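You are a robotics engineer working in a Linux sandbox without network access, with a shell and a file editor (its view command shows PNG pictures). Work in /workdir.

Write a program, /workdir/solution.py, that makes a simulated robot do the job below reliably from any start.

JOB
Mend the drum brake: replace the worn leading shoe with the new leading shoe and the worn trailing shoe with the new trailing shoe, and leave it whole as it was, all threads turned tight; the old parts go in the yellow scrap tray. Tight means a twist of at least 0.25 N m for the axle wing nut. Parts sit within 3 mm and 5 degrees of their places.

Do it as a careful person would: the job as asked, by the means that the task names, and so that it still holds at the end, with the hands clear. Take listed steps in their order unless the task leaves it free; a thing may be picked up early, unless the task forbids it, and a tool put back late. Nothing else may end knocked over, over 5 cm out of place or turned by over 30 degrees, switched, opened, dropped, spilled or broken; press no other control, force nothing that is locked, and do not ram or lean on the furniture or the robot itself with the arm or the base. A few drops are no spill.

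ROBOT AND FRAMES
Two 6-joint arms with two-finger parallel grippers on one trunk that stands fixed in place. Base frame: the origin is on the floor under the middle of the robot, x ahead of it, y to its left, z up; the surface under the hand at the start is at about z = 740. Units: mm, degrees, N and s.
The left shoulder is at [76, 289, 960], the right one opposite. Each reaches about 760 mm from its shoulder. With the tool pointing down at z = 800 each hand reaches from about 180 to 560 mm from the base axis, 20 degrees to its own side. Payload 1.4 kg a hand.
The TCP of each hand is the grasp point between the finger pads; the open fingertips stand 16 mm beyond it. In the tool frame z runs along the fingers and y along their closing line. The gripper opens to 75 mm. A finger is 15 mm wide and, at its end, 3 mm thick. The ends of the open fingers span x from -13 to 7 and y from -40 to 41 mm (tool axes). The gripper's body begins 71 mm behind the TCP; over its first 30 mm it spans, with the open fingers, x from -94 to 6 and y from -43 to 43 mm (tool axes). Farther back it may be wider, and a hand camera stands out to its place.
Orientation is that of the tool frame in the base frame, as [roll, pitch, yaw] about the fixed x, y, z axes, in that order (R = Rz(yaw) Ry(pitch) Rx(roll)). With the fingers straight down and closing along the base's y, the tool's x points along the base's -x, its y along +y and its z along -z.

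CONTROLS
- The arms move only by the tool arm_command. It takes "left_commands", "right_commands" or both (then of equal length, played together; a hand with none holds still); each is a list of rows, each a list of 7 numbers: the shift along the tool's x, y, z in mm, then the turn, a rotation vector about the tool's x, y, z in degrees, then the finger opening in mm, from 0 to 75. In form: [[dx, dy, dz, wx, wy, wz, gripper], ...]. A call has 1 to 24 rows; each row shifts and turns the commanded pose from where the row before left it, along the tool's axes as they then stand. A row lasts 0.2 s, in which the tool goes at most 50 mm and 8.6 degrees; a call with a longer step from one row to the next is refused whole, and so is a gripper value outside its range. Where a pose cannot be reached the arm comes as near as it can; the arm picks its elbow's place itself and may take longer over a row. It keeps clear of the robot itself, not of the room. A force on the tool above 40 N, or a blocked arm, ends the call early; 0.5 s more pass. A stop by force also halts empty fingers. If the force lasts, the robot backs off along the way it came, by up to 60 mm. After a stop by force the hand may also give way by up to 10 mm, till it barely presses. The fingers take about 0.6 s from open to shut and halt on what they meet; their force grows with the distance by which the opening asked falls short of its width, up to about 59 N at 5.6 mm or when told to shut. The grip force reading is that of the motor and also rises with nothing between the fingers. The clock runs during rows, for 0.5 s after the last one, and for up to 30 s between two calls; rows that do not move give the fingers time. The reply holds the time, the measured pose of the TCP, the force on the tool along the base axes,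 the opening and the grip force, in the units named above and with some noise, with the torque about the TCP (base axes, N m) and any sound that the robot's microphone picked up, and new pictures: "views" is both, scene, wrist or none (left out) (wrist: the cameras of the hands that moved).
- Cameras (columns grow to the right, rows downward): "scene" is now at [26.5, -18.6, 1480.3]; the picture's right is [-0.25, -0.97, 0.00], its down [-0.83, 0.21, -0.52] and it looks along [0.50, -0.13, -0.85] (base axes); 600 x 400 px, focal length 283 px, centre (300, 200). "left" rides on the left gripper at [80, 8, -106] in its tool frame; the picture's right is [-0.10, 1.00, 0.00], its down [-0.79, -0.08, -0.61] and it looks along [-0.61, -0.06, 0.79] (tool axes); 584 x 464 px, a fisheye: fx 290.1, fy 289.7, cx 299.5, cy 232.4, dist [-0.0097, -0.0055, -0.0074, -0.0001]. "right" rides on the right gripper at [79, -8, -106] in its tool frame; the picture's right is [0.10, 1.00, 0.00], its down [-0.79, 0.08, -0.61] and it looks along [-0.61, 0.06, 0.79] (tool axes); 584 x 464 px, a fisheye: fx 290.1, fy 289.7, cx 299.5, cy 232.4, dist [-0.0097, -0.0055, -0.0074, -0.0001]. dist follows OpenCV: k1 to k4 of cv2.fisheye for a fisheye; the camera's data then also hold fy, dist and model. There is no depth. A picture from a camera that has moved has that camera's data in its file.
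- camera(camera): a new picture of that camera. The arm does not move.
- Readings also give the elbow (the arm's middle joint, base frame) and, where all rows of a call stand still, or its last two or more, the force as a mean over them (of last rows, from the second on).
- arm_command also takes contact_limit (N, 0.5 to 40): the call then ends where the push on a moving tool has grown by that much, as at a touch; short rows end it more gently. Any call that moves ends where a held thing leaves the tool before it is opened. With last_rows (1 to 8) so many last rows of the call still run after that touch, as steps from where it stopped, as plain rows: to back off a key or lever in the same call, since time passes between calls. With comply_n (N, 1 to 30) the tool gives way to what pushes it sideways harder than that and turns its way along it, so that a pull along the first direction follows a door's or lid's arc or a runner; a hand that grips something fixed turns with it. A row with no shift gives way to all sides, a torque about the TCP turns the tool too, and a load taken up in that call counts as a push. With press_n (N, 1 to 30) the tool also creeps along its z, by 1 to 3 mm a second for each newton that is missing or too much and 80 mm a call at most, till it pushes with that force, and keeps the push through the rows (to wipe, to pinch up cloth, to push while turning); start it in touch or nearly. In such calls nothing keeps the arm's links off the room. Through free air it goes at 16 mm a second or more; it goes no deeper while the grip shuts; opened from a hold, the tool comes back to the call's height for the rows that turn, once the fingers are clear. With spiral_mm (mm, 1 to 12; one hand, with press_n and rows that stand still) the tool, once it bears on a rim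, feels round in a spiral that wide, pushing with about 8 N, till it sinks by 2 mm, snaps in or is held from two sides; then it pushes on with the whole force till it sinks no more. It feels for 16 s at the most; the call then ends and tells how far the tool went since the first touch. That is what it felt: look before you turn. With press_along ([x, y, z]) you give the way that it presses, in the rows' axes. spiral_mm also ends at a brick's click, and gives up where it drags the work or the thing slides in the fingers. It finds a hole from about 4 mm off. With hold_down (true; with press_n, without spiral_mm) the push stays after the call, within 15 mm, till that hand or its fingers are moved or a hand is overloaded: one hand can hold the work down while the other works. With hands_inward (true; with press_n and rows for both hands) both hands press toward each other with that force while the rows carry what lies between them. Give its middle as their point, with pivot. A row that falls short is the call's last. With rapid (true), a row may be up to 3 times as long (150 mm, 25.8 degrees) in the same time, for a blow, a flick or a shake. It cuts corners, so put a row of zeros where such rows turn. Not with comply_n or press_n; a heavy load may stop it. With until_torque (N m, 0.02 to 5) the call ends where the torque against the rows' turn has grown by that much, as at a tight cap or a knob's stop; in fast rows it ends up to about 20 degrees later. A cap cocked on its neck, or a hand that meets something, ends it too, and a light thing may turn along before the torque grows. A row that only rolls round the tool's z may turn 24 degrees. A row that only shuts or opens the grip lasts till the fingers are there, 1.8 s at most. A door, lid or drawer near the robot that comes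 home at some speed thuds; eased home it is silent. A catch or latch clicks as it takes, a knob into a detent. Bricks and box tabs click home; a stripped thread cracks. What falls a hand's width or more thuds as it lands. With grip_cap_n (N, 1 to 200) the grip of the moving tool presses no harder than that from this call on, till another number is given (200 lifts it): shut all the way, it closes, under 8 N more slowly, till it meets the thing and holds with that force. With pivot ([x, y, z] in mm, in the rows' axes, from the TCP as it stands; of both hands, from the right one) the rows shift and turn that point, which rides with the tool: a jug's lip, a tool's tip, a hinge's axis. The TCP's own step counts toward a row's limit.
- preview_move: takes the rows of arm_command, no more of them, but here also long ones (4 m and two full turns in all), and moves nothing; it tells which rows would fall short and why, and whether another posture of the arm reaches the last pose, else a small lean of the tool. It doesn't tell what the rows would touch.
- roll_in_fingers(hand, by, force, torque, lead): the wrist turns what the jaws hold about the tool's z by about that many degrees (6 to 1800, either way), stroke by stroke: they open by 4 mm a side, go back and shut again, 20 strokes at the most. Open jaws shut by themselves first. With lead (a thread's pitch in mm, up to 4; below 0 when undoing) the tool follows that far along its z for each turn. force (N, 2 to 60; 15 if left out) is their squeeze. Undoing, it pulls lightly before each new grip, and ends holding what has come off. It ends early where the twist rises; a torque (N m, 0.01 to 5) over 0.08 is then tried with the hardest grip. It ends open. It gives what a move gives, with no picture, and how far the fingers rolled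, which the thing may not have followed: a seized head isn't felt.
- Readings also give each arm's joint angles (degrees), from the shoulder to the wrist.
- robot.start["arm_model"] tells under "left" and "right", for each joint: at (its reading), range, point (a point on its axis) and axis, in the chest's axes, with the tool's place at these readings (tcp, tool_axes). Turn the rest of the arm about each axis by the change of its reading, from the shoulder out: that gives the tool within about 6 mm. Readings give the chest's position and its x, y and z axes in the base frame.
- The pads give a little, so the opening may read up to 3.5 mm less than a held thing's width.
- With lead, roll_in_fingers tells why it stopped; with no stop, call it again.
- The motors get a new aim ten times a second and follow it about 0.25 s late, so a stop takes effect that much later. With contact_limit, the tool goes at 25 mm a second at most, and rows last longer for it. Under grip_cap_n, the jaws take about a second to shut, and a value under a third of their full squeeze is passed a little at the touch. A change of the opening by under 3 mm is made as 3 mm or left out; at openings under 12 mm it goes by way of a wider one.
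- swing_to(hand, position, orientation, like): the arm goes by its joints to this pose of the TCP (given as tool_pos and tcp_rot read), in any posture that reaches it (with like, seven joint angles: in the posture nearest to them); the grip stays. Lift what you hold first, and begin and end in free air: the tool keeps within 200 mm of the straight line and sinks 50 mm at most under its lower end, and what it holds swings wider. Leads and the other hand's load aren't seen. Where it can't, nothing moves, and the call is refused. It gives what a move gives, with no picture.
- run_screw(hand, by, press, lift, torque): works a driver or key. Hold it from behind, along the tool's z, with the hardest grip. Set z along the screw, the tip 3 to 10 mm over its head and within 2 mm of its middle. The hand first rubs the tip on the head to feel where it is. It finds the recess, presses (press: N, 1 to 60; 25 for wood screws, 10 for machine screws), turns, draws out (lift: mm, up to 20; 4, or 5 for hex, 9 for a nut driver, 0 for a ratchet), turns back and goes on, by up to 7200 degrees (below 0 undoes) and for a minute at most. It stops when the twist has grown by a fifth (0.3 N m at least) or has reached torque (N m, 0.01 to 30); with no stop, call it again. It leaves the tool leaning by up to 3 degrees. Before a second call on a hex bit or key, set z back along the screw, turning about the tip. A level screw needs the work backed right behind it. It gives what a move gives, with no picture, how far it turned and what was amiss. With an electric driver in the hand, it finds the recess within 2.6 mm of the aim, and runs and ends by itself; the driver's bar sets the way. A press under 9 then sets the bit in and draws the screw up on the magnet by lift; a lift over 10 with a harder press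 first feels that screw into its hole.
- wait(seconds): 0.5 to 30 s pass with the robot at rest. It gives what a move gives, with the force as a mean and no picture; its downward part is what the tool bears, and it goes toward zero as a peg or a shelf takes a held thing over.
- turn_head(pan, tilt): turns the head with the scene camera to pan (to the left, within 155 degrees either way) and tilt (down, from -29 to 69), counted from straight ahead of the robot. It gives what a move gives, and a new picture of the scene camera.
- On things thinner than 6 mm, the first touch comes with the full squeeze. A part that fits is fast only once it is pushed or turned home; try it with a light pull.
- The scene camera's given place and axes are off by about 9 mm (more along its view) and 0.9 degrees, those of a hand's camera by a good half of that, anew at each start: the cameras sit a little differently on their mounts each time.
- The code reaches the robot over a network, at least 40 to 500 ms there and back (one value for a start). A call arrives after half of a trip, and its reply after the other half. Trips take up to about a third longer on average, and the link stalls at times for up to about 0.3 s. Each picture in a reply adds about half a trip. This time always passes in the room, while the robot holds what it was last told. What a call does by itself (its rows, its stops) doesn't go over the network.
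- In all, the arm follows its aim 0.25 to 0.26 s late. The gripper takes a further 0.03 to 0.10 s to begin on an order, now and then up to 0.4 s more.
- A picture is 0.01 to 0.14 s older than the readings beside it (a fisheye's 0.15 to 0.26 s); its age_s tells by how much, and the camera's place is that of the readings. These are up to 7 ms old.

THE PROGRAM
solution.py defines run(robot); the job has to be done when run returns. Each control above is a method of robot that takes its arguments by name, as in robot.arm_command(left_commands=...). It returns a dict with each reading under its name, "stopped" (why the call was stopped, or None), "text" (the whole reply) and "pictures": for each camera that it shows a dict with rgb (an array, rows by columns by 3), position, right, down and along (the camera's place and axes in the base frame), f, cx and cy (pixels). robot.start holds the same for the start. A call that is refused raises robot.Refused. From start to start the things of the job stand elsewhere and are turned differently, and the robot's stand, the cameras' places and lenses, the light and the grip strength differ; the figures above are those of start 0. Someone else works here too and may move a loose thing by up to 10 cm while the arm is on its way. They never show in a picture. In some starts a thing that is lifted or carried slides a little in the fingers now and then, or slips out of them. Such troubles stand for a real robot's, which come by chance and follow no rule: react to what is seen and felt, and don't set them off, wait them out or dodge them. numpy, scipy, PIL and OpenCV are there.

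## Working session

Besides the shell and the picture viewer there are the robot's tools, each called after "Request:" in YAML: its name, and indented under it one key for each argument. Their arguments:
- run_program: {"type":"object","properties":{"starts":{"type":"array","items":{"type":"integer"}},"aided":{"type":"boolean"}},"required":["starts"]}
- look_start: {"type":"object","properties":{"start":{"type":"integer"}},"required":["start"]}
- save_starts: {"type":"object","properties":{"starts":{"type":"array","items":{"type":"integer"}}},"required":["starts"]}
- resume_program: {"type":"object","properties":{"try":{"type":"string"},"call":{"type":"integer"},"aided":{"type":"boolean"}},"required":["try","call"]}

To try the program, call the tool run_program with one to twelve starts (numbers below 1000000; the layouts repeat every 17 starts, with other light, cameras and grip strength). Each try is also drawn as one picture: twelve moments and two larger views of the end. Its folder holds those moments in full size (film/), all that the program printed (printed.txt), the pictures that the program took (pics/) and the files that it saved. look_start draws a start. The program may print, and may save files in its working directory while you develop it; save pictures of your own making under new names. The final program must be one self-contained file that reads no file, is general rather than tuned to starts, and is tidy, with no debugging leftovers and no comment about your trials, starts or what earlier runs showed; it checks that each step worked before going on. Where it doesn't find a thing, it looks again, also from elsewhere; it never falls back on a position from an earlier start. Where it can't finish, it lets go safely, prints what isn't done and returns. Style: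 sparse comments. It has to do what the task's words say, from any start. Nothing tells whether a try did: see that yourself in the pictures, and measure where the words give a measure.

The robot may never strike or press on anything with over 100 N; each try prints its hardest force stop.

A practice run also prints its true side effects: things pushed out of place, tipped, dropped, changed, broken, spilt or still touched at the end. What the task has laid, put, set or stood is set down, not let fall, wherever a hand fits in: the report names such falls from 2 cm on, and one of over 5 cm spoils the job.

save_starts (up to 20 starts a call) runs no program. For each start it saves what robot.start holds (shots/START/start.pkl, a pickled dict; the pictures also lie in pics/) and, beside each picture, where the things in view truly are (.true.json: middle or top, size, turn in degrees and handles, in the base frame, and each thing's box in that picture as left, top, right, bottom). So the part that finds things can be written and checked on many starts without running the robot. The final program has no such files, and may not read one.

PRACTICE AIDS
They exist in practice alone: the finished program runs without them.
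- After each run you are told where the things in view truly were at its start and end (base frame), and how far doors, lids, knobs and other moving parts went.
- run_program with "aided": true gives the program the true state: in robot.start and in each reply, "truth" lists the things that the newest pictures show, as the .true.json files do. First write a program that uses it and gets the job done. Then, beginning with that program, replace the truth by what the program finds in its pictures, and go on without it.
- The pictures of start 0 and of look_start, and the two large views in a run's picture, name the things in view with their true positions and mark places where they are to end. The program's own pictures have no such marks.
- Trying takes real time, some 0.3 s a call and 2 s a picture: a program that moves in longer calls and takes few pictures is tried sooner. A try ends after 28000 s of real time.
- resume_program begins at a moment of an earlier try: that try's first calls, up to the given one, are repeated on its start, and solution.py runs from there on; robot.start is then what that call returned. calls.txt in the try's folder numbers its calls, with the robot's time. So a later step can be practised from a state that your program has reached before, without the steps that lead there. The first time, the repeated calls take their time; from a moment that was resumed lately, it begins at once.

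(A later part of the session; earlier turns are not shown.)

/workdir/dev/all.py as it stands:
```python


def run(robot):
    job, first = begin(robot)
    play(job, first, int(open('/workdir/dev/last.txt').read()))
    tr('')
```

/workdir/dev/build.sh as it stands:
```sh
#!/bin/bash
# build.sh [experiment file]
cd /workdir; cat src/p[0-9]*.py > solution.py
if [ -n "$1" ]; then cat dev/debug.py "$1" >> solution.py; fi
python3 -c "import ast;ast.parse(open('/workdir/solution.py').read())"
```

```bash
cd /workdir && sed -n 1,420p src/p5_task.py
```

```text
# ---------------------------------------------------------------- the job

TIGHT = 0.45  # N m


class Job:
    def __init__(self, robot):
        self.robot, self.belief = robot, Belief()
        self.left, self.right = self.hands = [Hand(robot, side, self.belief) for side in ('left', 'right')]
        self.near = self.active = self.left

        def thing(*args, **options):
            return Thing(self.belief, *args, **options)

        def shoe(side, new):
            name = '%s %s shoe' % ('new' if new else 'worn', 'trailing' if side > 0 else 'leading')
            return thing(name, shoe_shape(side, new), 55, SHOE_Z, (1.3, 1.5, 2.5, 1.3), pose([0, 0, 8.8]), 0.8,
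                         twin=shoe_shape(-side, new).moved(pose(R=rot(z=184 * side))))

        self.brake = thing('brake', None, 105)
        self.tray = thing('tray', box_shape(155, 195, 35), 125, period=180)
        self.board = thing('board', box_shape(300, 300, 9), 210, period=90)
        self.nut = thing('nut', nut_shape(), 28, NUT_Z + THREAD, weight=0.4, period=180)
        self.nut.seat = pose([0, 0, NUT_Z])
        self.drum = thing('drum', drum_shape(), 64, DRUM_Z, (2, 1.8, 2.5, 180), weight=4.7, period=20)
        self.spring = thing('spring', spring_shape(), 38, SPRING_Z, (1.8, 1.8, 4.5, 4), pose([0, 0, 6.6], rot(y=13)))
        self.worn, self.new = ({side: shoe(side, new) for side in (-1, 1)} for new in (False, True))
        self.shoes = [*self.worn.values(), *self.new.values()]
        self.spots = {}
        for part in (self.nut, self.drum, self.spring, *self.worn.values()):
            part.host = self.brake
        self.dress()

    def steps(self):
        steps = [('find the things', self.survey), ('take off the nut', self.remove_nut),
                 ('take off the drum', self.remove_drum), ('take out the spring', self.remove_spring)]
        for side in (-1, 1):
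            steps += [('scrap the ' + self.worn[side].name, partial(self.scrap_shoe, side)),
                      ('fit the ' + self.new[side].name, partial(self.fit_shoe, side))]
        return steps + [('refit the spring', self.fit_spring), ('refit the drum', self.fit_drum),
                        ('put on the nut', self.fit_nut), ('tighten the nut', self.tighten),
                        ('take the hands away', self.clear)]

    def attempt(self, step):
        why = None
        for _ in range(6):
            try:
                if why:
                    self.recover(self.active)
                return step()
            except Mishap as mishap:
                why = mishap
                note('MISHAP', why)
        raise Trouble(why)

    def recover(self, hand):
        """Free the hand unless it still holds its part, and look for a part that it has lost."""
        part = hand.held
        if part and hand.inspect(hand.snap()) and hand.width > 2:
            return
        if part:
            part.put(hand.pose @ hand.in_hand, 30)
        hand.held, hand.load = None, 0.0
        hand.set_grip(hand.opening)
        if part and norm((part.pose - self.brake.pose)[:2, 3]) < 60:
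            hand.travel(hand.viewpoint(apply(self.brake.pose, part.home[:3, 3]), 220))
            self.settle(hand, part)
        elif part:
            self.find(hand, part)

    def let_go(self):
        """Set down whatever is still held, and take the hands away."""
        hand = self.active
        with suppress(Trouble, Mishap, self.robot.Refused):
            if hand.held:
                self.park(hand)
        with suppress(Mishap, self.robot.Refused):
            hand.held, hand.load = None, 0.0
            hand.set_grip(hand.opening)
            self.clear()

    def clear(self):
        for hand in self.hands:
            if hand.pose[2, 3] < 975 or hand.sign * hand.pose[1, 3] < 250:
                hand.withdraw()

    # ------------------------------------------------------------ looking

    def dress(self):
        """Give the brake the looks of what is mounted on it."""
        parts = [self.drum] if self.drum.host else [part for part in (self.spring, *self.shoes) if part.host]
        self.brake.shape = Shape(base_shape() if self.drum.host else plate_shape(),
                                 *[part.shape.moved(part.seat) for part in parts])

    def axle(self, hand):
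        shape = Shape()
        shape.cylinder((0, 0), 4, 50, AXLE_TOP)
        return [(shape, inv(hand.camera) @ self.brake.pose)]

    def check_hold(self, hand):
        hand.picture = hand.snap()
        if hand.held and not hand.inspect(hand.picture, self.axle(hand)):
            raise Mishap('the %s is not seen in the fingers' % hand.held.name)

    def look(self, hand, thing):
        """Take a picture and learn from it; tells whether the thing is about where it was expected."""
        self.check_hold(hand)
        return hand.locate(thing.host or thing, hand.picture, [self.nut] if self.nut.host else [])

    def measure(self, hand, part, sigma, turns=(0,)):
        """A part's pose in the brake, from the last picture, or None."""
        M = inv(hand.camera) @ self.brake.pose
        prior, others = M @ part.seat, hand.blockers() + self.axle(hand)
        fit = best_fit(hand.picture, part.shape, prior, np.diag(np.square(sigma)), others, 8, variants(prior, turns))
        return inv(M) @ fit.pose if fit.support > 0.5 else None

    def settle(self, hand, part):
        """See how a part has come to rest in the brake, or else where it has gone."""
        part.host, part.seat = self.brake, part.home
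        self.dress()
        self.look(hand, self.brake)
        turns = range(-90, 90, 6) if part is self.nut else range(-12, 13, 3)
        seat = self.measure(hand, part, [2, 2, 4, 5, 5, max(turns)], turns)
        note('seat', seat)
        if seat is None:
            part.put(part.pose, 30)
            self.dress()
            self.find(hand, part)
        else:
            part.seat = seat
            self.dress()

    def find(self, hand, thing, around=None):
        """Search for a thing from one viewpoint after another."""
        thing = thing.host or thing
        expected = thing.pose if around is None else around
        centre = np.r_[expected[:2, 3], TABLE]
        half, step = (60, 12) if thing is self.brake else (thing.period / 2, 20)
        turns = yaw_of(expected) + np.arange(step / 2 - half, half, step)
        for shift in ((0, 0), (-80, 0), (0, 100), (0, -100), (80, 0), (-80, 150), (-80, -150)):
            point = centre + [*shift, 40 if thing is self.brake else 0]
            view = hand.viewpoint(point, 290)
            if hand.slack(view) < 0 or norm((point - hand.base)[:2]) < 230 or point[1] < min(centre[1], self.right.base[1]):
                continue
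            hand.travel(view)
            pic = hand.picture = hand.snap()
            T = search(pic, hand.camera, thing, point, 150, turns, hand.blockers(), 0.5 if thing.radius > 60 else 0.85)
            if T is not None:
                if thing in self.shoes:
                    thing.put(T, 10, 5, 5)
                else:
                    thing.put(pose([*T[:2, 3], TABLE], rot(z=yaw_of(T))) @ thing.rest, 10)
                if hand.locate(thing, pic):
                    return
        raise Trouble('the %s was not found' % thing.name)

    def survey(self):
        self.clear()
        missing = [(self.brake, range(-75, 76, 15)), (self.tray, range(-90, 90, 10)), (self.board, range(-40, 50, 10))]
        for pan, tilt in ((0, 60), (20, 55), (-20, 55)):
            pic = Picture(self.robot.turn_head(pan=pan, tilt=tilt)['pictures']['scene'])
            for thing, turns in missing:
                T = search(pic, pic.place, thing, np.array([480, 0]), 480, turns)
                if T is not None:
                    thing.put(pose([*T[:2, 3], TABLE], rot(z=yaw_of(T))), 10, turn=2)
            missing = [(thing, turns) for thing, turns in missing if thing.origin is None]
            if not missing:
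                break
        else:
            raise Trouble('the %s was not found' % missing[0][0].name)
        self.near = min(self.hands, key=lambda hand: norm(self.brake.pose[:3, 3] - hand.base))
        for hand, thing in ((self.right, self.tray), (self.left, self.board)):
            pictures = [self.use(hand).picture]
            for target in (self.brake, thing):
                hand.travel(hand.viewpoint(apply(target.pose, [0, 0, 40]) - [60 * (target is self.board), 0, 0], 300))
                pictures.append(hand.snap())
                hand.calibrate(pictures)
                if not hand.locate(target, pictures[-1]) and target is not self.board:
                    self.find(hand, target)
        for shoe in self.new.values():
            self.find(self.left, shoe, shifted(self.board.pose, [-90, -30, 0]))
        for part in (self.drum, self.spring, self.nut):
            self.spots[part] = self.free_spot(self.near, part)

    def free_spot(self, hand, part):
        """An empty place on the table, with room for the hand and its camera."""
        grid = np.stack(np.meshgrid(np.arange(205 + part.radius, 460, 10), np.arange(-280, 281, 10)), -1).reshape(-1, 2)
        reach = norm(grid - hand.base[:2])
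        way = (grid - hand.base[:2]) / reach[:, None]
        room = np.min([reach - 230, 490 - reach, grid[:, 0] - 30 * way[:, 0] - TOOL_LIMIT[0],
                       grid[:, 0] - 138 * way[:, 0] - LENS_LIMIT[0]], 0)
        for thing, half in ((self.brake, (75, 80)), (self.tray, (80, 100)), (self.board, (150, 150))):
            local = apply(inv(thing.pose), np.c_[grid, np.full(len(grid), TABLE)])[:, :2]
            room = np.minimum(room, norm(np.maximum(abs(local) - half, 0)) - part.radius - 10)
        lying = [(other, other.pose) for other in (*self.shoes, *self.spots) if not other.host]
        for other, T in lying + list(self.spots.items()):
            for back in (0, 60, 120) if other is self.drum else (0,):
                if other is not part:
                    room = np.minimum(room, norm(grid - way * back - T[:2, 3]) - other.radius - part.radius - 10)
        best = np.argmax(np.minimum(room, 25) - norm(grid - self.brake.pose[:2, 3]) / 100)
        note('room', room[best], grid[best])
        if room[best] < 0:
            raise Trouble('there is no room for the ' + part.name)
        return pose([*grid[best], TABLE])

    # ------------------------------------------------------------ handling

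    def use(self, hand):
        if hand is not self.active:
            self.clear()
        self.active = hand
        return hand

    def azimuth(self, hand, thing):
        """The yaw, in a thing's own frame, at which the hand faces it."""
        return wrap(bearing(thing.pose[:3, 3] - hand.base) - yaw_of(thing.pose))

    def choose(self, hand, grasp, *places):
        """The least leaning form of a grasp with which the hand reaches all these poses of a part."""
        for lean in range(20, 46, 2):
            if min(hand.slack(T @ grasp(lean)) for T in places) > 7:
                return grasp(lean)
        raise Trouble('a place is out of reach')

    def approach(self, hand, thing, goal, height):
        """Come down to some height over a goal that moves with a thing, watching that thing."""
        for _ in range(4):
            if hand.slack(goal()) < 0:
                raise Mishap('the %s is out of reach' % thing.name)
            hand.travel(goal())
            if self.look(hand, thing):
                hand.go(*[hand.eased(T) for T in stages(hand.pose, raised(goal(), height), 20, 7.5)], within=2)
                if self.look(hand, thing):
                    return
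            self.find(hand, thing)
        raise Trouble('the %s is lost from sight' % thing.name)

    def pick(self, hand, part, grasp, opening, width, lift, force=200):
        if hand.held is part:
            return
        hand.grip = hand.opening = opening
        self.approach(hand, part, lambda: part.pose @ grasp, 22)
        goal = part.pose @ grasp
        hand.go(raised(goal, 9), within=1, step=4)
        hand.go(goal, step=1.5)
        if abs(hand.set_grip(0, force) - width) > 2.5:
            raise Mishap('the grip on the %s is wrong' % part.name)
        self.lift(hand, part, lift)

    def lift(self, hand, part, height):
        hand.held, hand.in_hand, hand.load = part, inv(hand.pose) @ part.pose, part.weight
        part.put(part.pose, 10)
        self.dress()
        hand.go(raised(hand.pose, height), step=2 + height / 30)
        self.check_hold(hand)

    def release(self, hand, opening):
        hand.held, hand.load = None, 0.0
        hand.go(hand.pose)
        hand.set_grip(opening)
        hand.go(hand.eased(raised(hand.pose, 25)), step=4)

    def lay(self, hand, place):
        """Set the held part down, and see that it lies there."""
        part = hand.held
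        hand.go(raised(place @ inv(hand.in_hand), 20), step=20, within=3)
        self.check_hold(hand)
        hand.go(raised(place @ inv(hand.in_hand), -4), step=2)
        if (hand.pose @ hand.in_hand - place)[2, 3] > 8:
            raise Mishap('the %s does not come down' % part.name)
        part.put(place, 4, 2, 2, 4)
        self.release(hand, hand.opening)
        if not self.look(hand, part):
            self.find(hand, part)

    def park(self, hand):
        part = hand.held
        spot = self.spots[part] if part in self.spots else self.free_spot(hand, part)
        place = spot @ pose(R=rot(z=bearing(spot[:3, 3] - hand.base) - heading(inv(hand.in_hand)))) @ part.rest
        hand.travel(place @ inv(hand.in_hand))
        self.lay(hand, place)

    def insert(self, hand, grasp, home, point, entry, sink, push):
        """Feel the held part into its home; at a point of it, it meets its mate some way above that."""
        def aim(height, offset=(0, 0)):
            return self.brake.pose @ shifted(home, [*offset, height]) @ inv(hand.in_hand)

        def height():
            return apply(inv(self.brake.pose @ home) @ hand.pose @ hand.in_hand, point)[2] - point[2]

        name, down = hand.held.name, (0, 0, -push)
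        self.approach(hand, self.brake, lambda: aim(0), entry + 14)
        slide = between(grasp @ pose([0, 0, 12]), inv(hand.in_hand) @ pose([0, 0, 12]))
        note('slide', slide)
        if norm(slide[:3]) > 6 or norm(slide[3:]) > 12:
            self.park(hand)
            raise Mishap('the %s has slid in the fingers' % name)
        for _ in range(3):
            hand.go(aim(entry + 4), within=1, step=3)
            self.look(hand, self.brake)
            hand.go(aim(entry + 2.5), within=0.8, step=3)
            hand.go(aim(entry - 1), step=0.7)
            hand.go(aim(entry - 1), push=down)
            note('touch', height() - entry)
            for spread, turn in ((0.2, 52), (0.35, -52)):
                if height() > entry - sink:
                    hand.go(*[aim(entry - 1, polar(spread * k, turn * k)) for k in range(1, 21)], aim(entry - 1), push=down)
                    note('spiral', height() - entry)
            if height() < entry - sink:
                hand.go(aim(0), step=2.5)
                hand.load = 0.0
                hand.go(aim(0), push=down)
                note('home', height())
                return
        raise Mishap('the %s does not go in' % name)

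    def leave(self, hand, opening):
        """Let go of the held part in the brake, and see that it is seated."""
        part = hand.held
        self.release(hand, opening)
        self.settle(hand, part)
        if not part.seated:
            raise Mishap('the %s is not seated' % part.name)

    # ------------------------------------------------------------ the nut

    def nut_grasp(self, yaw, lean):
        return pinch([0, 0, 5], yaw, lean, 4.6)

    def read_nut(self, hand):
        """Measure the turn and the height of the nut on its axle."""
        if not self.look(hand, self.brake):
            raise Mishap('the brake has moved')
        T = self.measure(hand, self.nut, [0.4, 0.4, 2, 1, 1, 90], range(-90, 90, 6))
        if T is None:
            raise Mishap('the nut is not seen')
        self.nut.seat = pose([0, 0, T[2, 3]], rot(z=yaw_of(T)))

    def face_nut(self, hand):
        """Bring the open fingers down round the nut; returns the lean that the strokes need."""
        centre = self.brake.pose @ pose([0, 0, NUT_Z + THREAD], rot(z=self.azimuth(hand, self.brake)))
        grasp = self.choose(hand, partial(self.nut_grasp, 0), *[centre @ pose(R=rot(z=a)) for a in (-50, 50)])
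        hand.grip = hand.opening = 70
        self.approach(hand, self.brake, lambda: pose(self.nut.pose[:3, 3], centre[:3, :3]) @ grasp, 25)
        self.read_nut(hand)
        return 180 - tilt_of(grasp)

    def arc(self, hand, lean, end):
        """Poses of the hand round the nut, from its present heading to another."""
        yaws = np.linspace(heading(hand.pose), end, 2 + int(abs(heading(hand.pose) - end) / 14))[1:]
        return [hand.eased(pose(self.nut.pose[:3, 3]) @ self.nut_grasp(yaw, lean), 3) for yaw in yaws]

    def grip_nut(self, hand, lean, least):
        """Take the nut by its hub or by the tips of its wings, at the first heading from the least on."""
        wing = yaw_of(self.nut.pose)
        start = least + (wing - least) % 90
        by_hub = abs(wrap(start - wing, 180)) < 45
        hand.go(*self.arc(hand, lean, start), step=4, turn=16, within=2.2, rapid=True)
        if abs(hand.set_grip(0, 200) - (17.7 if by_hub else 46.5)) > 3:
            raise Mishap('the grip on the nut is wrong')
        return by_hub

    def turn_nut(self, hand, lean, end, **options):
        before = heading(hand.pose)
        stopped = hand.follow(self.arc(hand, lean, end), **options)
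        turn = heading(hand.pose) - before
        self.nut.seat = self.nut.seat @ pose([0, 0, turn * PITCH / 360], rot(z=turn))
        note('turn', round(before), round(turn), hand.width, hand.twist, stopped, self.nut.seat[2, 3])
        return stopped

    def unscrew(self, hand):
        lean, middle = self.face_nut(hand), bearing(self.brake.pose[:3, 3] - hand.base)
        for count in range(45):
            by_hub = self.grip_nut(hand, lean, middle - 55)
            self.turn_nut(hand, lean, middle + 46)
            if by_hub and self.nut.seat[2, 3] > NUT_Z + THREAD - 0.7:
                low = hand.pose
                hand.go(hand.eased(raised(low, 12), 2), step=2)
                rise = (hand.pose - low)[2, 3]
                note('pull', rise)
                if rise > 4:
                    self.nut.seat, hand.opening = raised(self.nut.seat, rise), 45
                    return self.lift(hand, self.nut, 12)
                hand.go(low, step=3)
            hand.set_grip(70)
            if count < 2 or count % 3 == 1:
                self.read_nut(hand)
        raise Trouble('the nut does not come off')

    def remove_nut(self):
        hand = self.use(self.near)
        if self.nut.host:
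            self.unscrew(hand)
        if hand.held:
            self.park(hand)

    def fit_nut(self):
        hand, nut = self.use(self.near), self.nut
        if nut.host:
            return
        yaw = 180 * (abs(heading(inv(hand.in_hand)) if hand.held else self.azimuth(hand, nut)) > 90)
        nut.home = pose([0, 0, NUT_Z + THREAD], rot(z=self.azimuth(hand, self.brake) + 30 - yaw))
        grasp = self.choose(hand, partial(self.nut_grasp, yaw), self.brake.pose @ raised(nut.home, 25))
        self.pick(hand, nut, grasp, 45, 17.7, 20)
        self.insert(hand, grasp, nut.home, [0, 0, 0], AXLE_TOP - NUT_Z - THREAD, 3.5, 2.5)
        self.leave(hand, 70)

    def wring(self, hand, lean, limit, twist):
        """Turn on in small steps; tells whether the twist was reached with the grip intact."""
        width = hand.width
        for _ in range(20):
            if heading(hand.pose) < limit:
                break
            self.turn_nut(hand, lean, heading(hand.pose) - 6, turn=2)
            if hand.width < width - 2:
                break
            if hand.twist > twist:
                return True
        return False
```

```bash
cd /workdir && sed -n 420,1000p src/p5_task.py
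```

```text
    def tighten(self):
        """Under load the hub slips until the edges of the fingers meet the wings, so no stroke is short."""
        hand, idle = self.use(self.near), [0.1]
        lean, middle = self.face_nut(hand), bearing(self.brake.pose[:3, 3] - hand.base)
        for count in range(45):
            self.grip_nut(hand, lean, middle - 20)
            met = self.turn_nut(hand, lean, min(middle - 46, heading(hand.pose) - 50), turn=5, until_torque=0.2)
            idle.append(hand.twist)
            tight = met and self.wring(hand, lean, middle - 68, np.median(idle) + TIGHT)
            hand.set_grip(70)
            if met or count % 3 == 2 or self.nut.seat[2, 3] < NUT_Z + 1.2:
                self.read_nut(hand)
            if tight and self.nut.seat[2, 3] < NUT_Z + 2:
                return
            if tight:
                raise Trouble('the nut is stuck above its seat')
        raise Trouble('the nut does not come tight')

    # ------------------------------------------------------------ the drum

    def pick_drum(self, hand):
        yaw = self.azimuth(hand, self.brake)
        grasp = self.choose(hand, lambda lean: pinch([0, 0, 43], yaw, lean, 4.6), self.brake.pose @ raised(self.drum.home, 85))
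        self.pick(hand, self.drum, grasp, 75, 53.5, 85 if self.drum.host else 20)
        return grasp

    def remove_drum(self):
        hand = self.use(self.near)
        if self.drum.host:
            self.pick_drum(hand)
        if hand.held:
            self.park(hand)

    def fit_drum(self):
        hand = self.use(self.near)
        if not self.drum.seated:
            self.insert(hand, self.pick_drum(hand), self.drum.home, [0, 0, 11], 68, 4, 3)
            self.leave(hand, 75)

    # ------------------------------------------------------------ the spring

    def remove_spring(self):
        hand = self.use(self.near)
        if self.spring.host:
            grasp = self.choose(hand, lambda lean: pinch([0, 0, -4.2], 0, lean, 1), raised(self.spring.pose, 25))
            self.pick(hand, self.spring, grasp, 56, 45, 22, 30)
        if hand.held:
            self.park(hand)

    def fit_spring(self):
        hand, spring = self.use(self.near), self.spring
        if spring.seated:
            return
        if spring.host:
            self.remove_spring()
        grasp = self.choose(hand, lambda lean: pinch([HOLE[0], 0, -3.7], 0, lean, 4), self.brake.pose @ raised(spring.home, 25))
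        self.pick(hand, spring, grasp, 75, 63.8, 20, 30)
        self.insert(hand, grasp, spring.home, [HOLE[0], 0, 0], 8.2, 2.2, 1.5)
        self.leave(hand, 69)

    # ------------------------------------------------------------ the shoes

    def pick_shoe(self, hand, shoe, side):
        yaw = 0.7 * self.azimuth(hand, self.brake)
        grasp = self.choose(hand, lambda lean: pinch([*polar(47.9, yaw + 90 * side), 1.5], yaw, lean, 5.5),
                            self.brake.pose @ raised(shoe.home, 28))
        self.pick(hand, shoe, grasp, 21, 7.3, 28)
        return grasp

    def scrap_shoe(self, side):
        hand, shoe = self.use(self.right), self.worn[side]

        def scrapped():
            return not shoe.host and not hand.held and (abs(apply(inv(self.tray.pose) @ shoe.pose, [0, 30 * side, 0])[:2]) < (50, 70)).all()

        def place():
            flip = 180 * (abs(self.azimuth(hand, self.tray)) > 110)
            return self.tray.pose @ pose([0, 0, 4], rot(z=flip)) @ pose([0, 14 * side, 0]) @ shoe.rest

        if not scrapped():
            self.pick_shoe(hand, shoe, side)
            self.approach(hand, self.tray, lambda: place() @ inv(hand.in_hand), 70)
            self.lay(hand, place())
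        if not scrapped():
            raise Mishap('the %s is not in the tray' % shoe.name)

    def fit_shoe(self, side):
        hand, shoe, eye = self.use(self.left), self.new[side], np.r_[EYE * [1, side], 0]
        if not shoe.seated:
            self.insert(hand, self.pick_shoe(hand, shoe, side), turned(shoe.home, rot(z=-2 * side), eye), eye, 19, 3.5, 2.5)
            hand.go(self.brake.pose @ turned(shoe.home, rot(z=1.5 * side), eye) @ inv(hand.in_hand), turn=0.6)
            self.leave(hand, 21)


def run(robot):
    job = Job(robot)
    steps = job.steps()
    for i, (_, step) in enumerate(steps):
        try:
            job.attempt(step)
        except (Trouble, robot.Refused) as why:
            job.let_go()
            print('Stopped: %s. Not done: %s.' % (why, '; '.join(name for name, _ in steps[i:])))
            return
    print('Both shoes are changed, and the nut is tight.')
```

```bash
cd /workdir && cat dev/last.txt && dev/build.sh dev/all.py && cat src/p0_geom.py src/p1_shape.py
```

```text
99
"""Change the shoes of a drum brake with two soft arms, guided by models fitted in the hand cameras."""
from contextlib import suppress
from functools import partial

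import cv2
import numpy as np
from scipy.spatial import ConvexHull
from scipy.spatial.transform import Rotation

TABLE = 740.0
DOWN = np.diag([-1.0, 1.0, -1.0])


class Trouble(Exception):
    """The job cannot go on."""


class Mishap(Exception):
    """A step went wrong and may be tried again."""


# ---------------------------------------------------------------- geometry

def rot(x=0.0, y=0.0, z=0.0):
    return Rotation.from_rotvec([x, y, z], degrees=True).as_matrix()


def rotvec(R):
    return Rotation.from_matrix(R).as_rotvec(degrees=True)


def pose(p=(0, 0, 0), R=None):
    T = np.eye(4)
    T[:3, 3] = p
    if R is not None:
        T[:3, :3] = R
    return T


def inv(T):
    return pose(-T[:3, :3].T @ T[:3, 3], T[:3, :3].T)


def apply(T, P):
    return np.asarray(P, float) @ T[:3, :3].T + T[:3, 3]


def shifted(T, d):
    return pose(T[:3, 3] + d, T[:3, :3])


def raised(T, dz):
    return shifted(T, [0, 0, dz])


def nudged(T, x):
    """T moved by a shift and a rotation vector, both in its own axes."""
    return T @ pose(x[:3], rot(*x[3:]))


def between(A, B):
    D = inv(A) @ B
    return np.r_[D[:3, 3], rotvec(D[:3, :3])]


def blend(A, B, t):
    return pose(A[:3, 3] + t * (B[:3, 3] - A[:3, 3]), A[:3, :3] @ rot(*t * rotvec(A[:3, :3].T @ B[:3, :3])))


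def stages(A, B, step, turn):
    way = between(A, B)
    n = int(max(1, np.ceil(norm(way[:3]) / step), np.ceil(norm(way[3:]) / turn)))
    return [blend(A, B, i / n) for i in range(1, n + 1)]


def turned(T, R, point):
    return pose(point + R @ (T[:3, 3] - point), R @ T[:3, :3])


def norm(v):
    return np.linalg.norm(v, axis=-1)


def wrap(a, period=360):
    return (a + period / 2) % period - period / 2


def polar(r, a):
    a = np.radians(a)
    return np.stack([r * np.cos(a), r * np.sin(a)], -1)


def bearing(v):
    return np.degrees(np.arctan2(v[1], v[0]))


def yaw_of(T):
    return np.degrees(np.arctan2(T[1, 0] - T[0, 1], T[0, 0] + T[1, 1]))


def tilt_of(T):
    return np.degrees(np.arccos(np.clip(T[2, 2], -1, 1)))


def tool(p, yaw, lean=0.0):
    """Fingers down, then leant away from the camera, which looks along the yaw."""
    return pose(p, rot(z=yaw) @ rot(y=-lean) @ DOWN)


def pinch(point, yaw, lean, back):
    """The tool with the low corner of its fingertips level with a point, and some way behind it."""
    return tool(np.subtract(point, [*polar(back, yaw), 0]), yaw, lean) @ pose([-6.1, 0, -16])


def heading(T):
    return wrap(bearing(T[:3, 1]) - 90)


# ---------------------------------------------------------------- arm kinematics

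SHOULDER, UPPER, FORE, LINK = 20.0, 264.0, 252.3, 74.1
WRIST, LENS = np.array([44.0, 0.0, 166.3]), np.array([80.0, 0.0, -106.0])
TOOL_LIMIT, LENS_LIMIT = (226, 850), (186, 875)  # x or z that must be passed to clear the robot's deck
STIFFNESS = np.array([75.0, 75, 75, 14, 14, 14])  # N m per radian
DRAG = np.array([0.2, 0.42, 0.27, 0.3, 0.3, 0.22])  # degrees by which friction holds each joint back


def arm_pose(base, q):
    """q: bearing, bends of the shoulder, elbow and wrist, swing and roll."""
    slopes = np.cumsum(q[1:4])
    out, up = np.array([UPPER, FORE, LINK]) @ polar(1, slopes)[:, ::-1]
    R = rot(z=q[0]) @ rot(y=slopes[2]) @ rot(x=q[4]) @ rot(z=-q[5])
    return pose(base + [*polar(SHOULDER + out, q[0]), up] + R @ WRIST, R)


def arm_angles(base, T):
    w = T[:3, 3] - T[:3, :3] @ WRIST - base
    az = bearing(w)
    R = rot(z=-az) @ T[:3, :3]
    link = bearing([R[2, 2], R[0, 2]]) % 360
    swing = -np.degrees(np.arcsin(np.clip(R[1, 2], -1, 1)))
    roll = -bearing((rot(x=-swing) @ rot(y=-link) @ R)[:, 0])
    v = np.array([w[2], norm(w[:2]) - SHOULDER]) - polar(LINK, link)
    span = norm(v)
    bend = [np.degrees(np.arccos(np.clip((a * a + span * span - b * b) / (2 * a * span), -1, 1)))
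            for a, b in ((UPPER, FORE), (FORE, UPPER))]
    return np.array([az, bearing(v) - bend[0], sum(bend), link - bearing(v) - bend[1], swing, roll]), span


def arm_slack(base, T):
    """How far a pose is from the arm's limits, in millimetres or degrees."""
    q, span = arm_angles(base, T)
    return min(UPPER + FORE - span, span - 150, 88 - abs(q[3] - 13.8), 80 - abs(q[4]), 118 - abs(q[5]),
               max(T[:3:2, 3] - TOOL_LIMIT), max(apply(T, LENS)[::2] - LENS_LIMIT))


def arm_yield(base, q, force, point):
    """By how many degrees the joints must aim ahead to exert a force at a point of the tool."""
    at = apply(arm_pose(base, q), point)
    work = np.array([(apply(arm_pose(base, q + 0.01 * e), point) - at) @ force for e in np.eye(6)])
    return np.degrees(work / 1000 / np.radians(0.01) / STIFFNESS)


# ---------------------------------------------------------------- shapes

SKIP, ANY, LIGHT, DARK, BLUE, WARM, RED, DOT = range(8)


def along(P, step, *tags):
    P = np.asarray(P, float)
    s = np.r_[0, np.cumsum(norm(np.diff(P, axis=0)))]
    n = max(2, int(s[-1] / step))
    at = (np.arange(n) + 0.5) * s[-1] / n
    i = np.searchsorted(s, at) - 1
    T = (P[i + 1] - P[i]) / (s[i + 1] - s[i])[:, None]
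    return np.c_[P[i] + T * (at - s[i])[:, None], T, np.tile(tags, (n, 1))]


class Shape:
    """Edges to look for and convex solids that may hide them.

    Outlines run anticlockwise; the kind of an edge tells how its inside differs from its outside.
    """

    def __init__(self, *parts):
        self.edges, self.tubes, self.solids = [], [], []
        for part in parts:
            self.edges += part.edges
            self.tubes += part.tubes
            self.solids += part.solids

    def moved(self, T):
        """A copy that is shifted, and turned about z or mirrored."""
        copy, R = Shape(), T[:3, :3]
        copy.edges, copy.tubes = ([np.c_[apply(T, E[:, :3]), E[:, 3:6] @ R.T * np.linalg.det(R), E[:, 6:]] for E in part]
                                  for part in (self.edges, self.tubes))
        for planes, circle in self.solids:
            normals = planes[:, :3] @ R.T
            copy.solids.append((np.c_[normals, planes[:, 3] + normals @ T[:3, 3]],
                                None if circle is None else np.r_[apply(T, [*circle[:2], 0])[:2], circle[2]]))
        return copy

    def curve(self, P, front, back=None, step=2.5):
        self.edges.append(along(P, step, front, front if back is None else back))

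    def tube(self, P, r, kind, step=2.0):
        self.tubes.append(along(P, step, r, kind))

    def line(self, a, b, front, back=None, cut=1.0, step=2.5):
        a, b = np.asarray(a, float), np.asarray(b, float)
        d = (b - a) / norm(b - a) * cut
        self.curve([a + d, b - d], front, back, step)

    def arc(self, c, r, z, front, back=None, span=(0, 360), step=2.5):
        self.curve(np.c_[c + polar(r, np.linspace(*span, 121)), np.full(121, z)], front, back, step)

    def outline(self, corners, z, front, back=None, cut=1.0, step=2.5):
        for a, b in zip(corners, np.roll(corners, -1, 0)):
            self.line([*a, z], [*b, z], front, back, cut, step)

    def dots(self, P):
        for t in ([1, 0, 0], [0, 1, 0]):
            self.edges.append(np.c_[P, np.tile([*t, DOT, DOT], (len(P), 1))])

    def cylinder(self, c, r, z0, z1, side=SKIP):
        self.solids.append((np.array([[0, 0, 1, z1], [0, 0, -1, -z0]], float), np.r_[c, r]))
        if side:
            self.tube([[*c, z0 + 1], [*c, z1 - 1]], r, side)

    def block(self, P):
        planes = np.unique(np.round(ConvexHull(P).equations, 4), axis=0)
        self.solids.append((planes * [1, 1, 1, -1], None))

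    def prism(self, corners, z0, z1):
        self.block([[*c, z] for c in corners for z in (z0, z1)])

    def band(self, r0, r1, span, z0, z1, pieces):
        cuts = np.linspace(*span, pieces + 1)
        for a, b in zip(cuts, cuts[1:]):
            inner = r0 / np.cos(np.radians(b - a) / 2)
            self.prism([polar(inner, a), polar(inner, b), *polar(r1, np.linspace(a, b, 3))], z0, z1)

    def seen_from(self, eye):
        E = np.vstack([np.zeros((0, 8))] + self.edges)
        facing = (np.cross(E[:, 3:6], [0, 0, 1]) * (eye - E[:, :3])).sum(1) > 0
        out = [np.c_[E[:, :6], np.where(facing, E[:, 6], E[:, 7])]]
        for tube in self.tubes:
            P, T, r = tube[:, :3], tube[:, 3:6], tube[:, 6:7]
            aside = np.cross(T, eye - P)
            sine = np.minimum(r / norm(aside)[:, None], 1)
            aside /= norm(aside)[:, None]
            for s in (1, -1):
                rim = P + r * (s * aside * np.sqrt(1 - sine ** 2) + np.cross(aside, T) * sine)
                out.append(np.c_[rim, s * T, tube[:, 7]])
        E = np.vstack(out)
        E = E[(E[:, 6] != SKIP) & ~self.hides(E[:, :3], eye, -0.4)]
        return E[:, :3], E[:, 3:6], E[:, 6].astype(int)

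    def hides(self, P, eye, grow):
        d = eye - P
        hidden = np.zeros(len(P), bool)
        for planes, circle in self.solids:
            rate = d @ planes[:, :3].T + 1e-9
            t = (planes[:, 3] + grow - P @ planes[:, :3].T) / rate
            lo, hi = np.where(rate < 0, t, 0).max(1), np.where(rate > 0, t, 1).min(1)
            if circle is not None:
                o = P[:, :2] - circle[:2]
                a, b = (d[:, :2] ** 2).sum(1) + 1e-9, (o * d[:, :2]).sum(1)
                root = np.sqrt(np.maximum(b * b - a * ((o * o).sum(1) - (circle[2] + grow) ** 2), 0))
                lo, hi = np.maximum(lo, (-b - root) / a), np.minimum(hi, (-b + root) / a)
            hidden |= hi > np.maximum(lo, 0)
        return hidden


def rectangle(x0, x1, y0, y1):
    return np.array([[x0, y0], [x1, y0], [x1, y1], [x0, y1]], float)


def finger_shape(width):
    shape = Shape()
    for s in (1, -1):
        def at(x, y, z):
            return [x, s * (width / 2 + y), z]
        chain = [at(-47.4, 0, -44.4), at(-7.5, 0, 15.4), at(6.1, 0, 16), at(6.1, 2.65, 16),
                 at(6, 7.5, -10.8), at(6.5, 21.1, -44.4)]
        for a, b in zip(chain, chain[1:]):
            length = norm(np.subtract(a, b))
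            shape.line(*((b, a) if s > 0 else (a, b)), DARK, cut=max(0.8, 0.12 * length), step=min(2, length / 9))
        shape.block(chain[1:5] + [at(-7.5, 2.65, 15.4), at(6, 0, -10.8), at(-25, 0, -10.8), at(-25, 6, -10.8)])
        shape.block([at(6, 0, -10.8), at(6, 7.5, -10.8), at(-25, 0, -10.8), at(-25, 6, -10.8)]
                    + [at(x, y, -71) for x in (7, -66) for y in (0, 33)])
    shape.prism(rectangle(-94, 7, -60, 60), -130, -62)
    return shape
```

```bash
cd /workdir && cat src/p2_models.py src/p3_vision.py
```

```text
# The brake's frame lies on the table under the axle, with the label toward -x.
DRUM_Z, SHOE_Z, SPRING_Z, NUT_Z, AXLE_TOP = 37.0, 45.0, 49.6, 97.0, 116.0
PITCH, THREAD = 1.5, 9.0
EYE, HOLE = np.array([36.0, 9.45]), np.array([-15.3, 30.8])
LOOP = np.array([[21.3, 0], [19.8, 8], [15.9, 14.8], [7, 20.5], [0, 21.8], [-8, 24.5], HOLE])


def base_shape():
    shape = Shape()
    shape.outline(rectangle(-75, 75, -80, 80), 12.2, SKIP, BLUE, cut=9, step=4)
    shape.outline(rectangle(-75, 75, -80, 80), 3, BLUE, SKIP, cut=9, step=4)
    shape.outline(rectangle(-72.9, -59, -42.7, 42.7), 12.4, WARM)
    shape.prism(rectangle(-75, 75, -80, 80), 3, 12.2)
    shape.arc((0, 0), 60.1, 30.8, WARM, SKIP, step=4)
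    shape.cylinder((0, 0), 60, 31, 35)
    return shape


def plate_shape():
    shape = base_shape()
    shape.arc((0, 0), 60.1, 35.8, ANY, LIGHT, step=4)
    shape.cylinder((0, 0), 5, 50, 95, ANY)
    shape.cylinder((0, 0), 5, 95, 116)
    return shape


def shoe_shape(side, new):
    """A shoe about the axle, eye toward +x, on the left for side 1."""
    shape, dark = Shape(), ANY if new else DARK
    shape.arc((0, 0), 43.9, 8.8, ANY, span=(22, 161))
    shape.arc((0, 0), 43.9, 2.4, SKIP, ANY, span=(32, 158))
    shape.arc((0, 0), 26.7, 2.4, ANY, span=(32, 152))
    shape.arc((0, 0), 26.7, -2.4, SKIP, ANY, span=(32, 152))
    shape.arc((0, 0), 48, 8.8, BLUE if new else ANY, span=(34, 148))
    for span in ((21, 33), (149, 163)):
        shape.arc((0, 0), 48, 8.8, ANY, dark, span=span)
        shape.arc((0, 0), 48, -8.8, dark, SKIP, span=span)
    shape.arc((0, 0), 51.8, 7.9, ANY, span=(35, 147))
    shape.arc((0, 0), 51.8, -7.9, dark, SKIP, span=(35, 147))
    for r, a in ((51.8, 34), (51.8, 148), (48, 20), (48, 164), (48, 148)):
        shape.line([*polar(r, a), -8], [*polar(r, a), 8], ANY)
    shape.arc(EYE, 8.5, 8.6, ANY, step=2)
    shape.arc(EYE, 4.05, 8.6, ANY, step=1.5)
    shape.cylinder(EYE, 8.5, -8.6, 8.6, ANY)
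    shape.arc(HOLE, 2.05, 2.4, DARK, step=1.2)
    pad = rectangle(-42.9, -29, 4.2, 11.8)
    shape.outline(pad, 8.7, ANY, step=2)
    shape.prism(pad, -8.7, 8.7)
    for corner in pad[:2]:
        shape.line([*corner, -8.7], [*corner, 8.7], ANY)
    shape.band(43.9, 48, (20, 164), -8.8, 8.8, 10)
    shape.band(47, 51.8, (34, 148), -7.9, 7.9, 8)
    shape.band(26.7, 45, (20, 164), -2.4, 2.4, 6)
    return shape.moved(np.diag([1, side, 1, 1]))


def spring_shape():
    shape = Shape()
    loop = np.vstack([LOOP[:0:-1] * [1, -1], LOOP])
    shape.tube(np.c_[loop, np.zeros(len(loop))], 1.7, RED)
    for end in loop[[0, -1]]:
        shape.tube([[*end, -8.5], [*end, -1]], 1.6, RED, 1)
    return shape


def drum_shape():
    shape = Shape()
    shape.arc((0, 0), 64, 24.2, SKIP, LIGHT)
    shape.arc((0, 0), 27, 56.4, LIGHT, SKIP)
    shape.cylinder((0, 0), 57, 0, 23)
    shape.cylinder((0, 0), 64, 21, 23.8)
    shape.cylinder((0, 0), 19, 28, 50, ANY)
    shape.cylinder((0, 0), 27, 50.5, 56.4)
    for r, z in ((60.7, 23.8), (23.4, 56.5)):
        shape.dots(np.c_[polar(r, np.arange(10, 360, 20)), np.full(18, z)])
    return shape


def nut_shape():
    shape = Shape()
    shape.cylinder((0, 0), 9.6, 0, 13.8, ANY)
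    shape.arc((0, 0), 9.6, 13.8, ANY, step=2)
    wing = np.array([[9.5, 3.3], [12.8, 4.3], [23.2, 14.1], [24, 21.6], [19.7, 24.3], [13.2, 21.1], [9.3, 15.6]])
    for s in (1, -1):
        shape.block([[s * r, y, z] for r, z in wing for y in (-2.2, 2.2)])
        for y in (-2.2, 2.2):
            for a, b in zip(wing, wing[1:]):
                shape.line([s * a[0], y, a[1]], [s * b[0], y, b[1]], ANY, cut=0.6, step=1.5)
        for r, z in wing[2:5]:
            shape.line([s * r, -2.2, z], [s * r, 2.2, z], ANY, cut=0.6, step=1.3)
    return shape


def box_shape(length, width, height):
    shape, corners = Shape(), rectangle(-length / 2, length / 2, -width / 2, width / 2)
    shape.outline(corners, height, SKIP, WARM, cut=12, step=5)
    shape.outline(corners, 1, WARM, SKIP, cut=12, step=5)
    return shape


# ---------------------------------------------------------------- pictures

SURE = 0.6  # the part of its edges that must be found before a thing counts as seen


class Picture:
    def __init__(self, data):
        self.rgb = data['rgb']
        u, _, vt = np.linalg.svd(np.array([data['right'], data['down'], data['along']], float).T)
        self.place = pose(data['position'], u @ vt)
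        self.f = np.array([data['f'], data.get('fy', data['f'])])
        self.centre = np.array([data['cx'], data['cy']])
        self.dist = np.r_[np.asarray(data['dist'])[::-1], 1] if 'dist' in data else None
        soft = cv2.GaussianBlur(self.rgb.astype(np.float32), (0, 0), 0.7)
        log = 100 * np.log(soft + 25)
        colour = cv2.GaussianBlur(log[..., :1] - log[..., :0:-1], (0, 0), 0.6) * [0.8, 1.2]
        grey = soft.mean(2)
        self.channels = np.dstack([100 * np.sqrt(grey / np.percentile(grey, 75) + 0.1) * 1.6, colour]).astype(np.float32)
        light = self.channels[..., 0]
        self.spots = cv2.GaussianBlur(light, (0, 0), 2.6) - cv2.GaussianBlur(light, (0, 0), 0.9)

    def project(self, Q):
        r = norm(Q[..., :2]) + 1e-9
        angle = np.arctan2(r, Q[..., 2])
        out = np.tan(np.minimum(angle, 1.5)) if self.dist is None else angle * np.polyval(self.dist, angle ** 2)
        return Q[..., :2] * (out / r)[..., None] * self.f + self.centre

    def ray(self, uv):
        m = (uv - self.centre) / self.f
        r = norm(m) + 1e-9
        angle = np.arctan(r)
        for _ in range(0 if self.dist is None else 10):
            angle = r / np.polyval(self.dist, angle ** 2)
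        return np.concatenate([m * (np.sin(angle) / r)[..., None], np.cos(angle)[..., None]], -1)

    def shows(self, uv, margin=4):
        inside = ((uv > margin) & (uv < np.array(self.rgb.shape[1::-1]) - 1 - margin)).all(-1)
        return inside if self.dist is None else inside & (norm(uv - self.centre) < 295)

    def edges(self, shape, M, others=()):
        """The shape's edge points in view, with their pixels and inward normals; M is its pose in the camera."""
        P, T, kind = shape.seen_from(inv(M)[:3, 3])
        Q = apply(M, P)
        uv = self.project(Q)
        ok = self.shows(uv)
        for other, N in others:
            ok &= ~other.hides(apply(inv(N), Q), inv(N)[:3, 3], 1.0)
        t = self.project(apply(M, P + 0.1 * T)) - uv
        n = t[:, ::-1] * [1, -1] / (norm(t)[:, None] + 1e-12)
        return P[ok], kind[ok], uv[ok], n[ok]

    def sample(self, image, uv):
        uv = uv.astype(np.float32)
        return cv2.remap(image, uv[..., 0], uv[..., 1], cv2.INTER_LINEAR, borderMode=cv2.BORDER_REPLICATE)

    def match(self, kind, uv, n, reach):
        """For each point the distance along its normal to the best edge of its kind, and that edge's strength."""
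        t = np.arange(-reach - 1, reach + 1.1, 0.5)
        line = uv[:, None] + n[:, None] * t[:, None]
        across = n[:, None, ::-1] * [1, -1]
        profile = sum(self.sample(self.channels, line + k * across) for k in (-1, 0, 1)) / 3
        g = contrast(profile[:, 2:] - profile[:, :-2], kind[:, None])
        t = t[2:-2]
        peak = (g[:, 1:-1] >= g[:, :-2]) & (g[:, 1:-1] > g[:, 2:]) & (g[:, 1:-1] > 0)
        k = (peak * np.sqrt(abs(g[:, 1:-1])) * np.exp(-(t / reach) ** 2)).argmax(1)
        i = np.arange(len(k))
        offset = t[k] + 0.5 * vertex(g[i, k], g[i, k + 1], g[i, k + 2])
        strength = g[i, k + 1] * peak[i, k]
        dot = np.flatnonzero(kind == DOT)
        if len(dot):
            t = np.arange(-np.ceil(reach) - 1, reach + 1.1)
            grid = np.stack(np.meshgrid(t, t), -1).reshape(-1, 2)
            g = self.sample(self.spots, np.round(uv[dot])[:, None] + grid)
            k = np.where(abs(grid).max(1) < t[-1], g, -99).argmax(1)
            i = np.arange(len(k))
            fine = np.stack([vertex(g[i, k - s], g[i, k], g[i, k + s]) for s in (1, len(t))], 1)
            offset[dot] = ((np.round(uv[dot]) + grid[k] + fine - uv[dot]) * n[dot]).sum(1)
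            strength[dot] = g[i, k] * (abs(fine).max(1) <= 0.5)
        return offset, strength


def vertex(a, b, c):
    return np.clip(0.5 * (a - c) / np.minimum(a - 2 * b + c, -1e-6), -1, 1)


def contrast(step, kind):
    light, warm, red = np.moveaxis(step, -1, 0)
    return np.select([kind == k for k in (ANY, LIGHT, DARK, BLUE, WARM, RED)],
                     [np.hypot(light, warm), light, -light, -warm, warm, red], 0)


class Fit:
    """A shape's pose in the camera, refined from a start and weighed against a prior."""

    def __init__(self, pics, shape, start, prior, spread, others=(), reaches=(6, 4, 3, 2, 2)):
        M, weight = start, np.linalg.inv(spread)
        self.pose, self.info, self.support, self.share = M, np.zeros((6, 6)), 0.0, 0.0
        for reach in reaches:
            P, kind, uv, n = pics[0].edges(shape, M, others)
            if len(P) < 20:
                return
            offset, strength = np.hstack([pic.match(kind, uv, n, reach) for pic in pics])
            P, uv, n = (np.tile(a, (len(pics), 1)) for a in (P, uv, n))
            trust = np.clip((strength - 1) / 5, 0, 1)

            def miss(N):
                return ((pics[0].project(apply(N, P)) - uv) * n).sum(1) - offset

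            for _ in range(3):
                r = miss(M)
                J = np.array([miss(nudged(M, 0.01 * e)) - r for e in np.eye(6)]).T / 0.01
                w = trust / (1 + (r / (0.3 * reach)) ** 2) ** 2
                self.info = J.T @ (J * w[:, None])
                M = nudged(M, -np.linalg.solve(self.info + weight, J.T @ (w * r) + weight @ between(prior, M)))
        self.pose, self.share = M, len(P) / len(shape.seen_from(inv(M)[:3, 3])[0])
        self.support = float(np.mean((strength > 1.8) & (abs(miss(M)) < 0.9)))


def scan(pic, shape, starts, radius, others=(), keep=3, least=20):
    """The best of the given poses, each slid across the picture by up to radius pixels."""
    slopes = [cv2.GaussianBlur(cv2.Sobel(pic.channels, cv2.CV_32F, *o) / 8, (0, 0), 1) for o in ((1, 0), (0, 1))]
    maps, found, radius = {}, [], int(radius)

    def evidence(kind, k):
        if (kind, k) not in maps:
            c, s = polar(1, k * 22.5)
            g = contrast(c * slopes[0] + s * slopes[1], kind) - abs(contrast(c * slopes[1] - s * slopes[0], kind))
            if kind == DOT:
                g = pic.spots
            g = cv2.dilate(np.clip(g, 0, 4).astype(np.float32), np.ones((3, 3)))
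            maps[kind, k] = np.pad(cv2.GaussianBlur(g, (0, 0), 1), radius)
        return maps[kind, k]

    for M in starts:
        P, kind, uv, n = pic.edges(shape, M, others)
        if len(P) < least:
            continue
        score = np.zeros((radius + 1, radius + 1), np.float32)
        picked = np.unique(np.linspace(0, len(P) - 1, 250).astype(int))
        sector = np.round(np.arctan2(n[:, 1], n[:, 0]) * 8 / np.pi).astype(int) % 16 * (kind < DOT)
        for i in picked:
            x, y = np.round(uv[i]).astype(int)
            score += evidence(kind[i], sector[i])[y:y + 2 * radius + 1:2, x:x + 2 * radius + 1:2]
        y, x = np.unravel_index(score.argmax(), score.shape)
        a, b = pic.ray(uv.mean(0)), pic.ray(uv.mean(0) + [2 * x - radius, 2 * y - radius])
        found.append((score[y, x] / max(len(picked), 40), pose(R=rot(*np.degrees(np.cross(a, b)))) @ M))
    return [M for _, M in sorted(found, key=lambda f: -f[0])[:keep]]


def variants(M, turns=(0,), depths=(1,)):
    return [pose(M[:3, 3] * d, M[:3, :3] @ rot(z=a)) for a in turns for d in depths]


def best_fit(pic, shape, prior, spread, others, radius, tries):
    starts = [prior] + scan(pic, shape, tries, radius, others)
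    return max((Fit([pic], shape, M, prior, spread, others) for M in starts), key=lambda f: f.support)


def search(pic, camera, thing, centre, reach, turns, others=(), share=0.8):
    """Where a thing lies on the table within reach of a point, or None."""
    eye, origin, spread = inv(camera), camera[:3, 3], np.diag([100, 100, 100, 25, 25, 64])

    def lying(p, yaw):
        return eye @ pose([*p[:2], TABLE], rot(z=yaw)) @ thing.rest

    def polish(shape, M):
        return best_fit(pic, shape, M, spread, others, 8, variants(M, range(-15, 16, 3), (0.97, 1, 1.03)))

    step = 55 * norm(origin - [*centre[:2], TABLE]) / pic.f[0]
    axis = np.linspace(-reach, reach, 2 * int(np.ceil(2 * reach / step)) + 1)[1::2]
    places = [p for p in (centre[:2] + [x, y] for x in axis for y in axis) if pic.shows(pic.project(lying(p, 0)[:3, 3]))]
    full = len(thing.shape.seen_from(inv(lying(centre, 0))[:3, 3])[0])
    hints, fits = [], []
    for M in scan(pic, thing.shape, [lying(p, a) for p in places for a in turns], 40, others, 40, 0.4 * full):
        T = camera @ M
        p = origin + (T[:3, 3] - origin) * (TABLE + thing.rest[2, 3] - origin[2]) / (T[2, 3] - origin[2])
        if len(hints) < 8 and all(norm(p - q) > 15 or abs(wrap(yaw_of(T) - a)) > 25 for q, a in hints):
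            hints.append((p, yaw_of(T)))
            fits.append(polish(thing.shape, lying(*hints[-1])))
    for fit in sorted(fits, key=lambda f: -f.support):
        if fit.support > SURE and fit.share > share and not (thing.twin and polish(thing.twin, fit.pose).support > fit.support):
            return camera @ fit.pose
    return None
```

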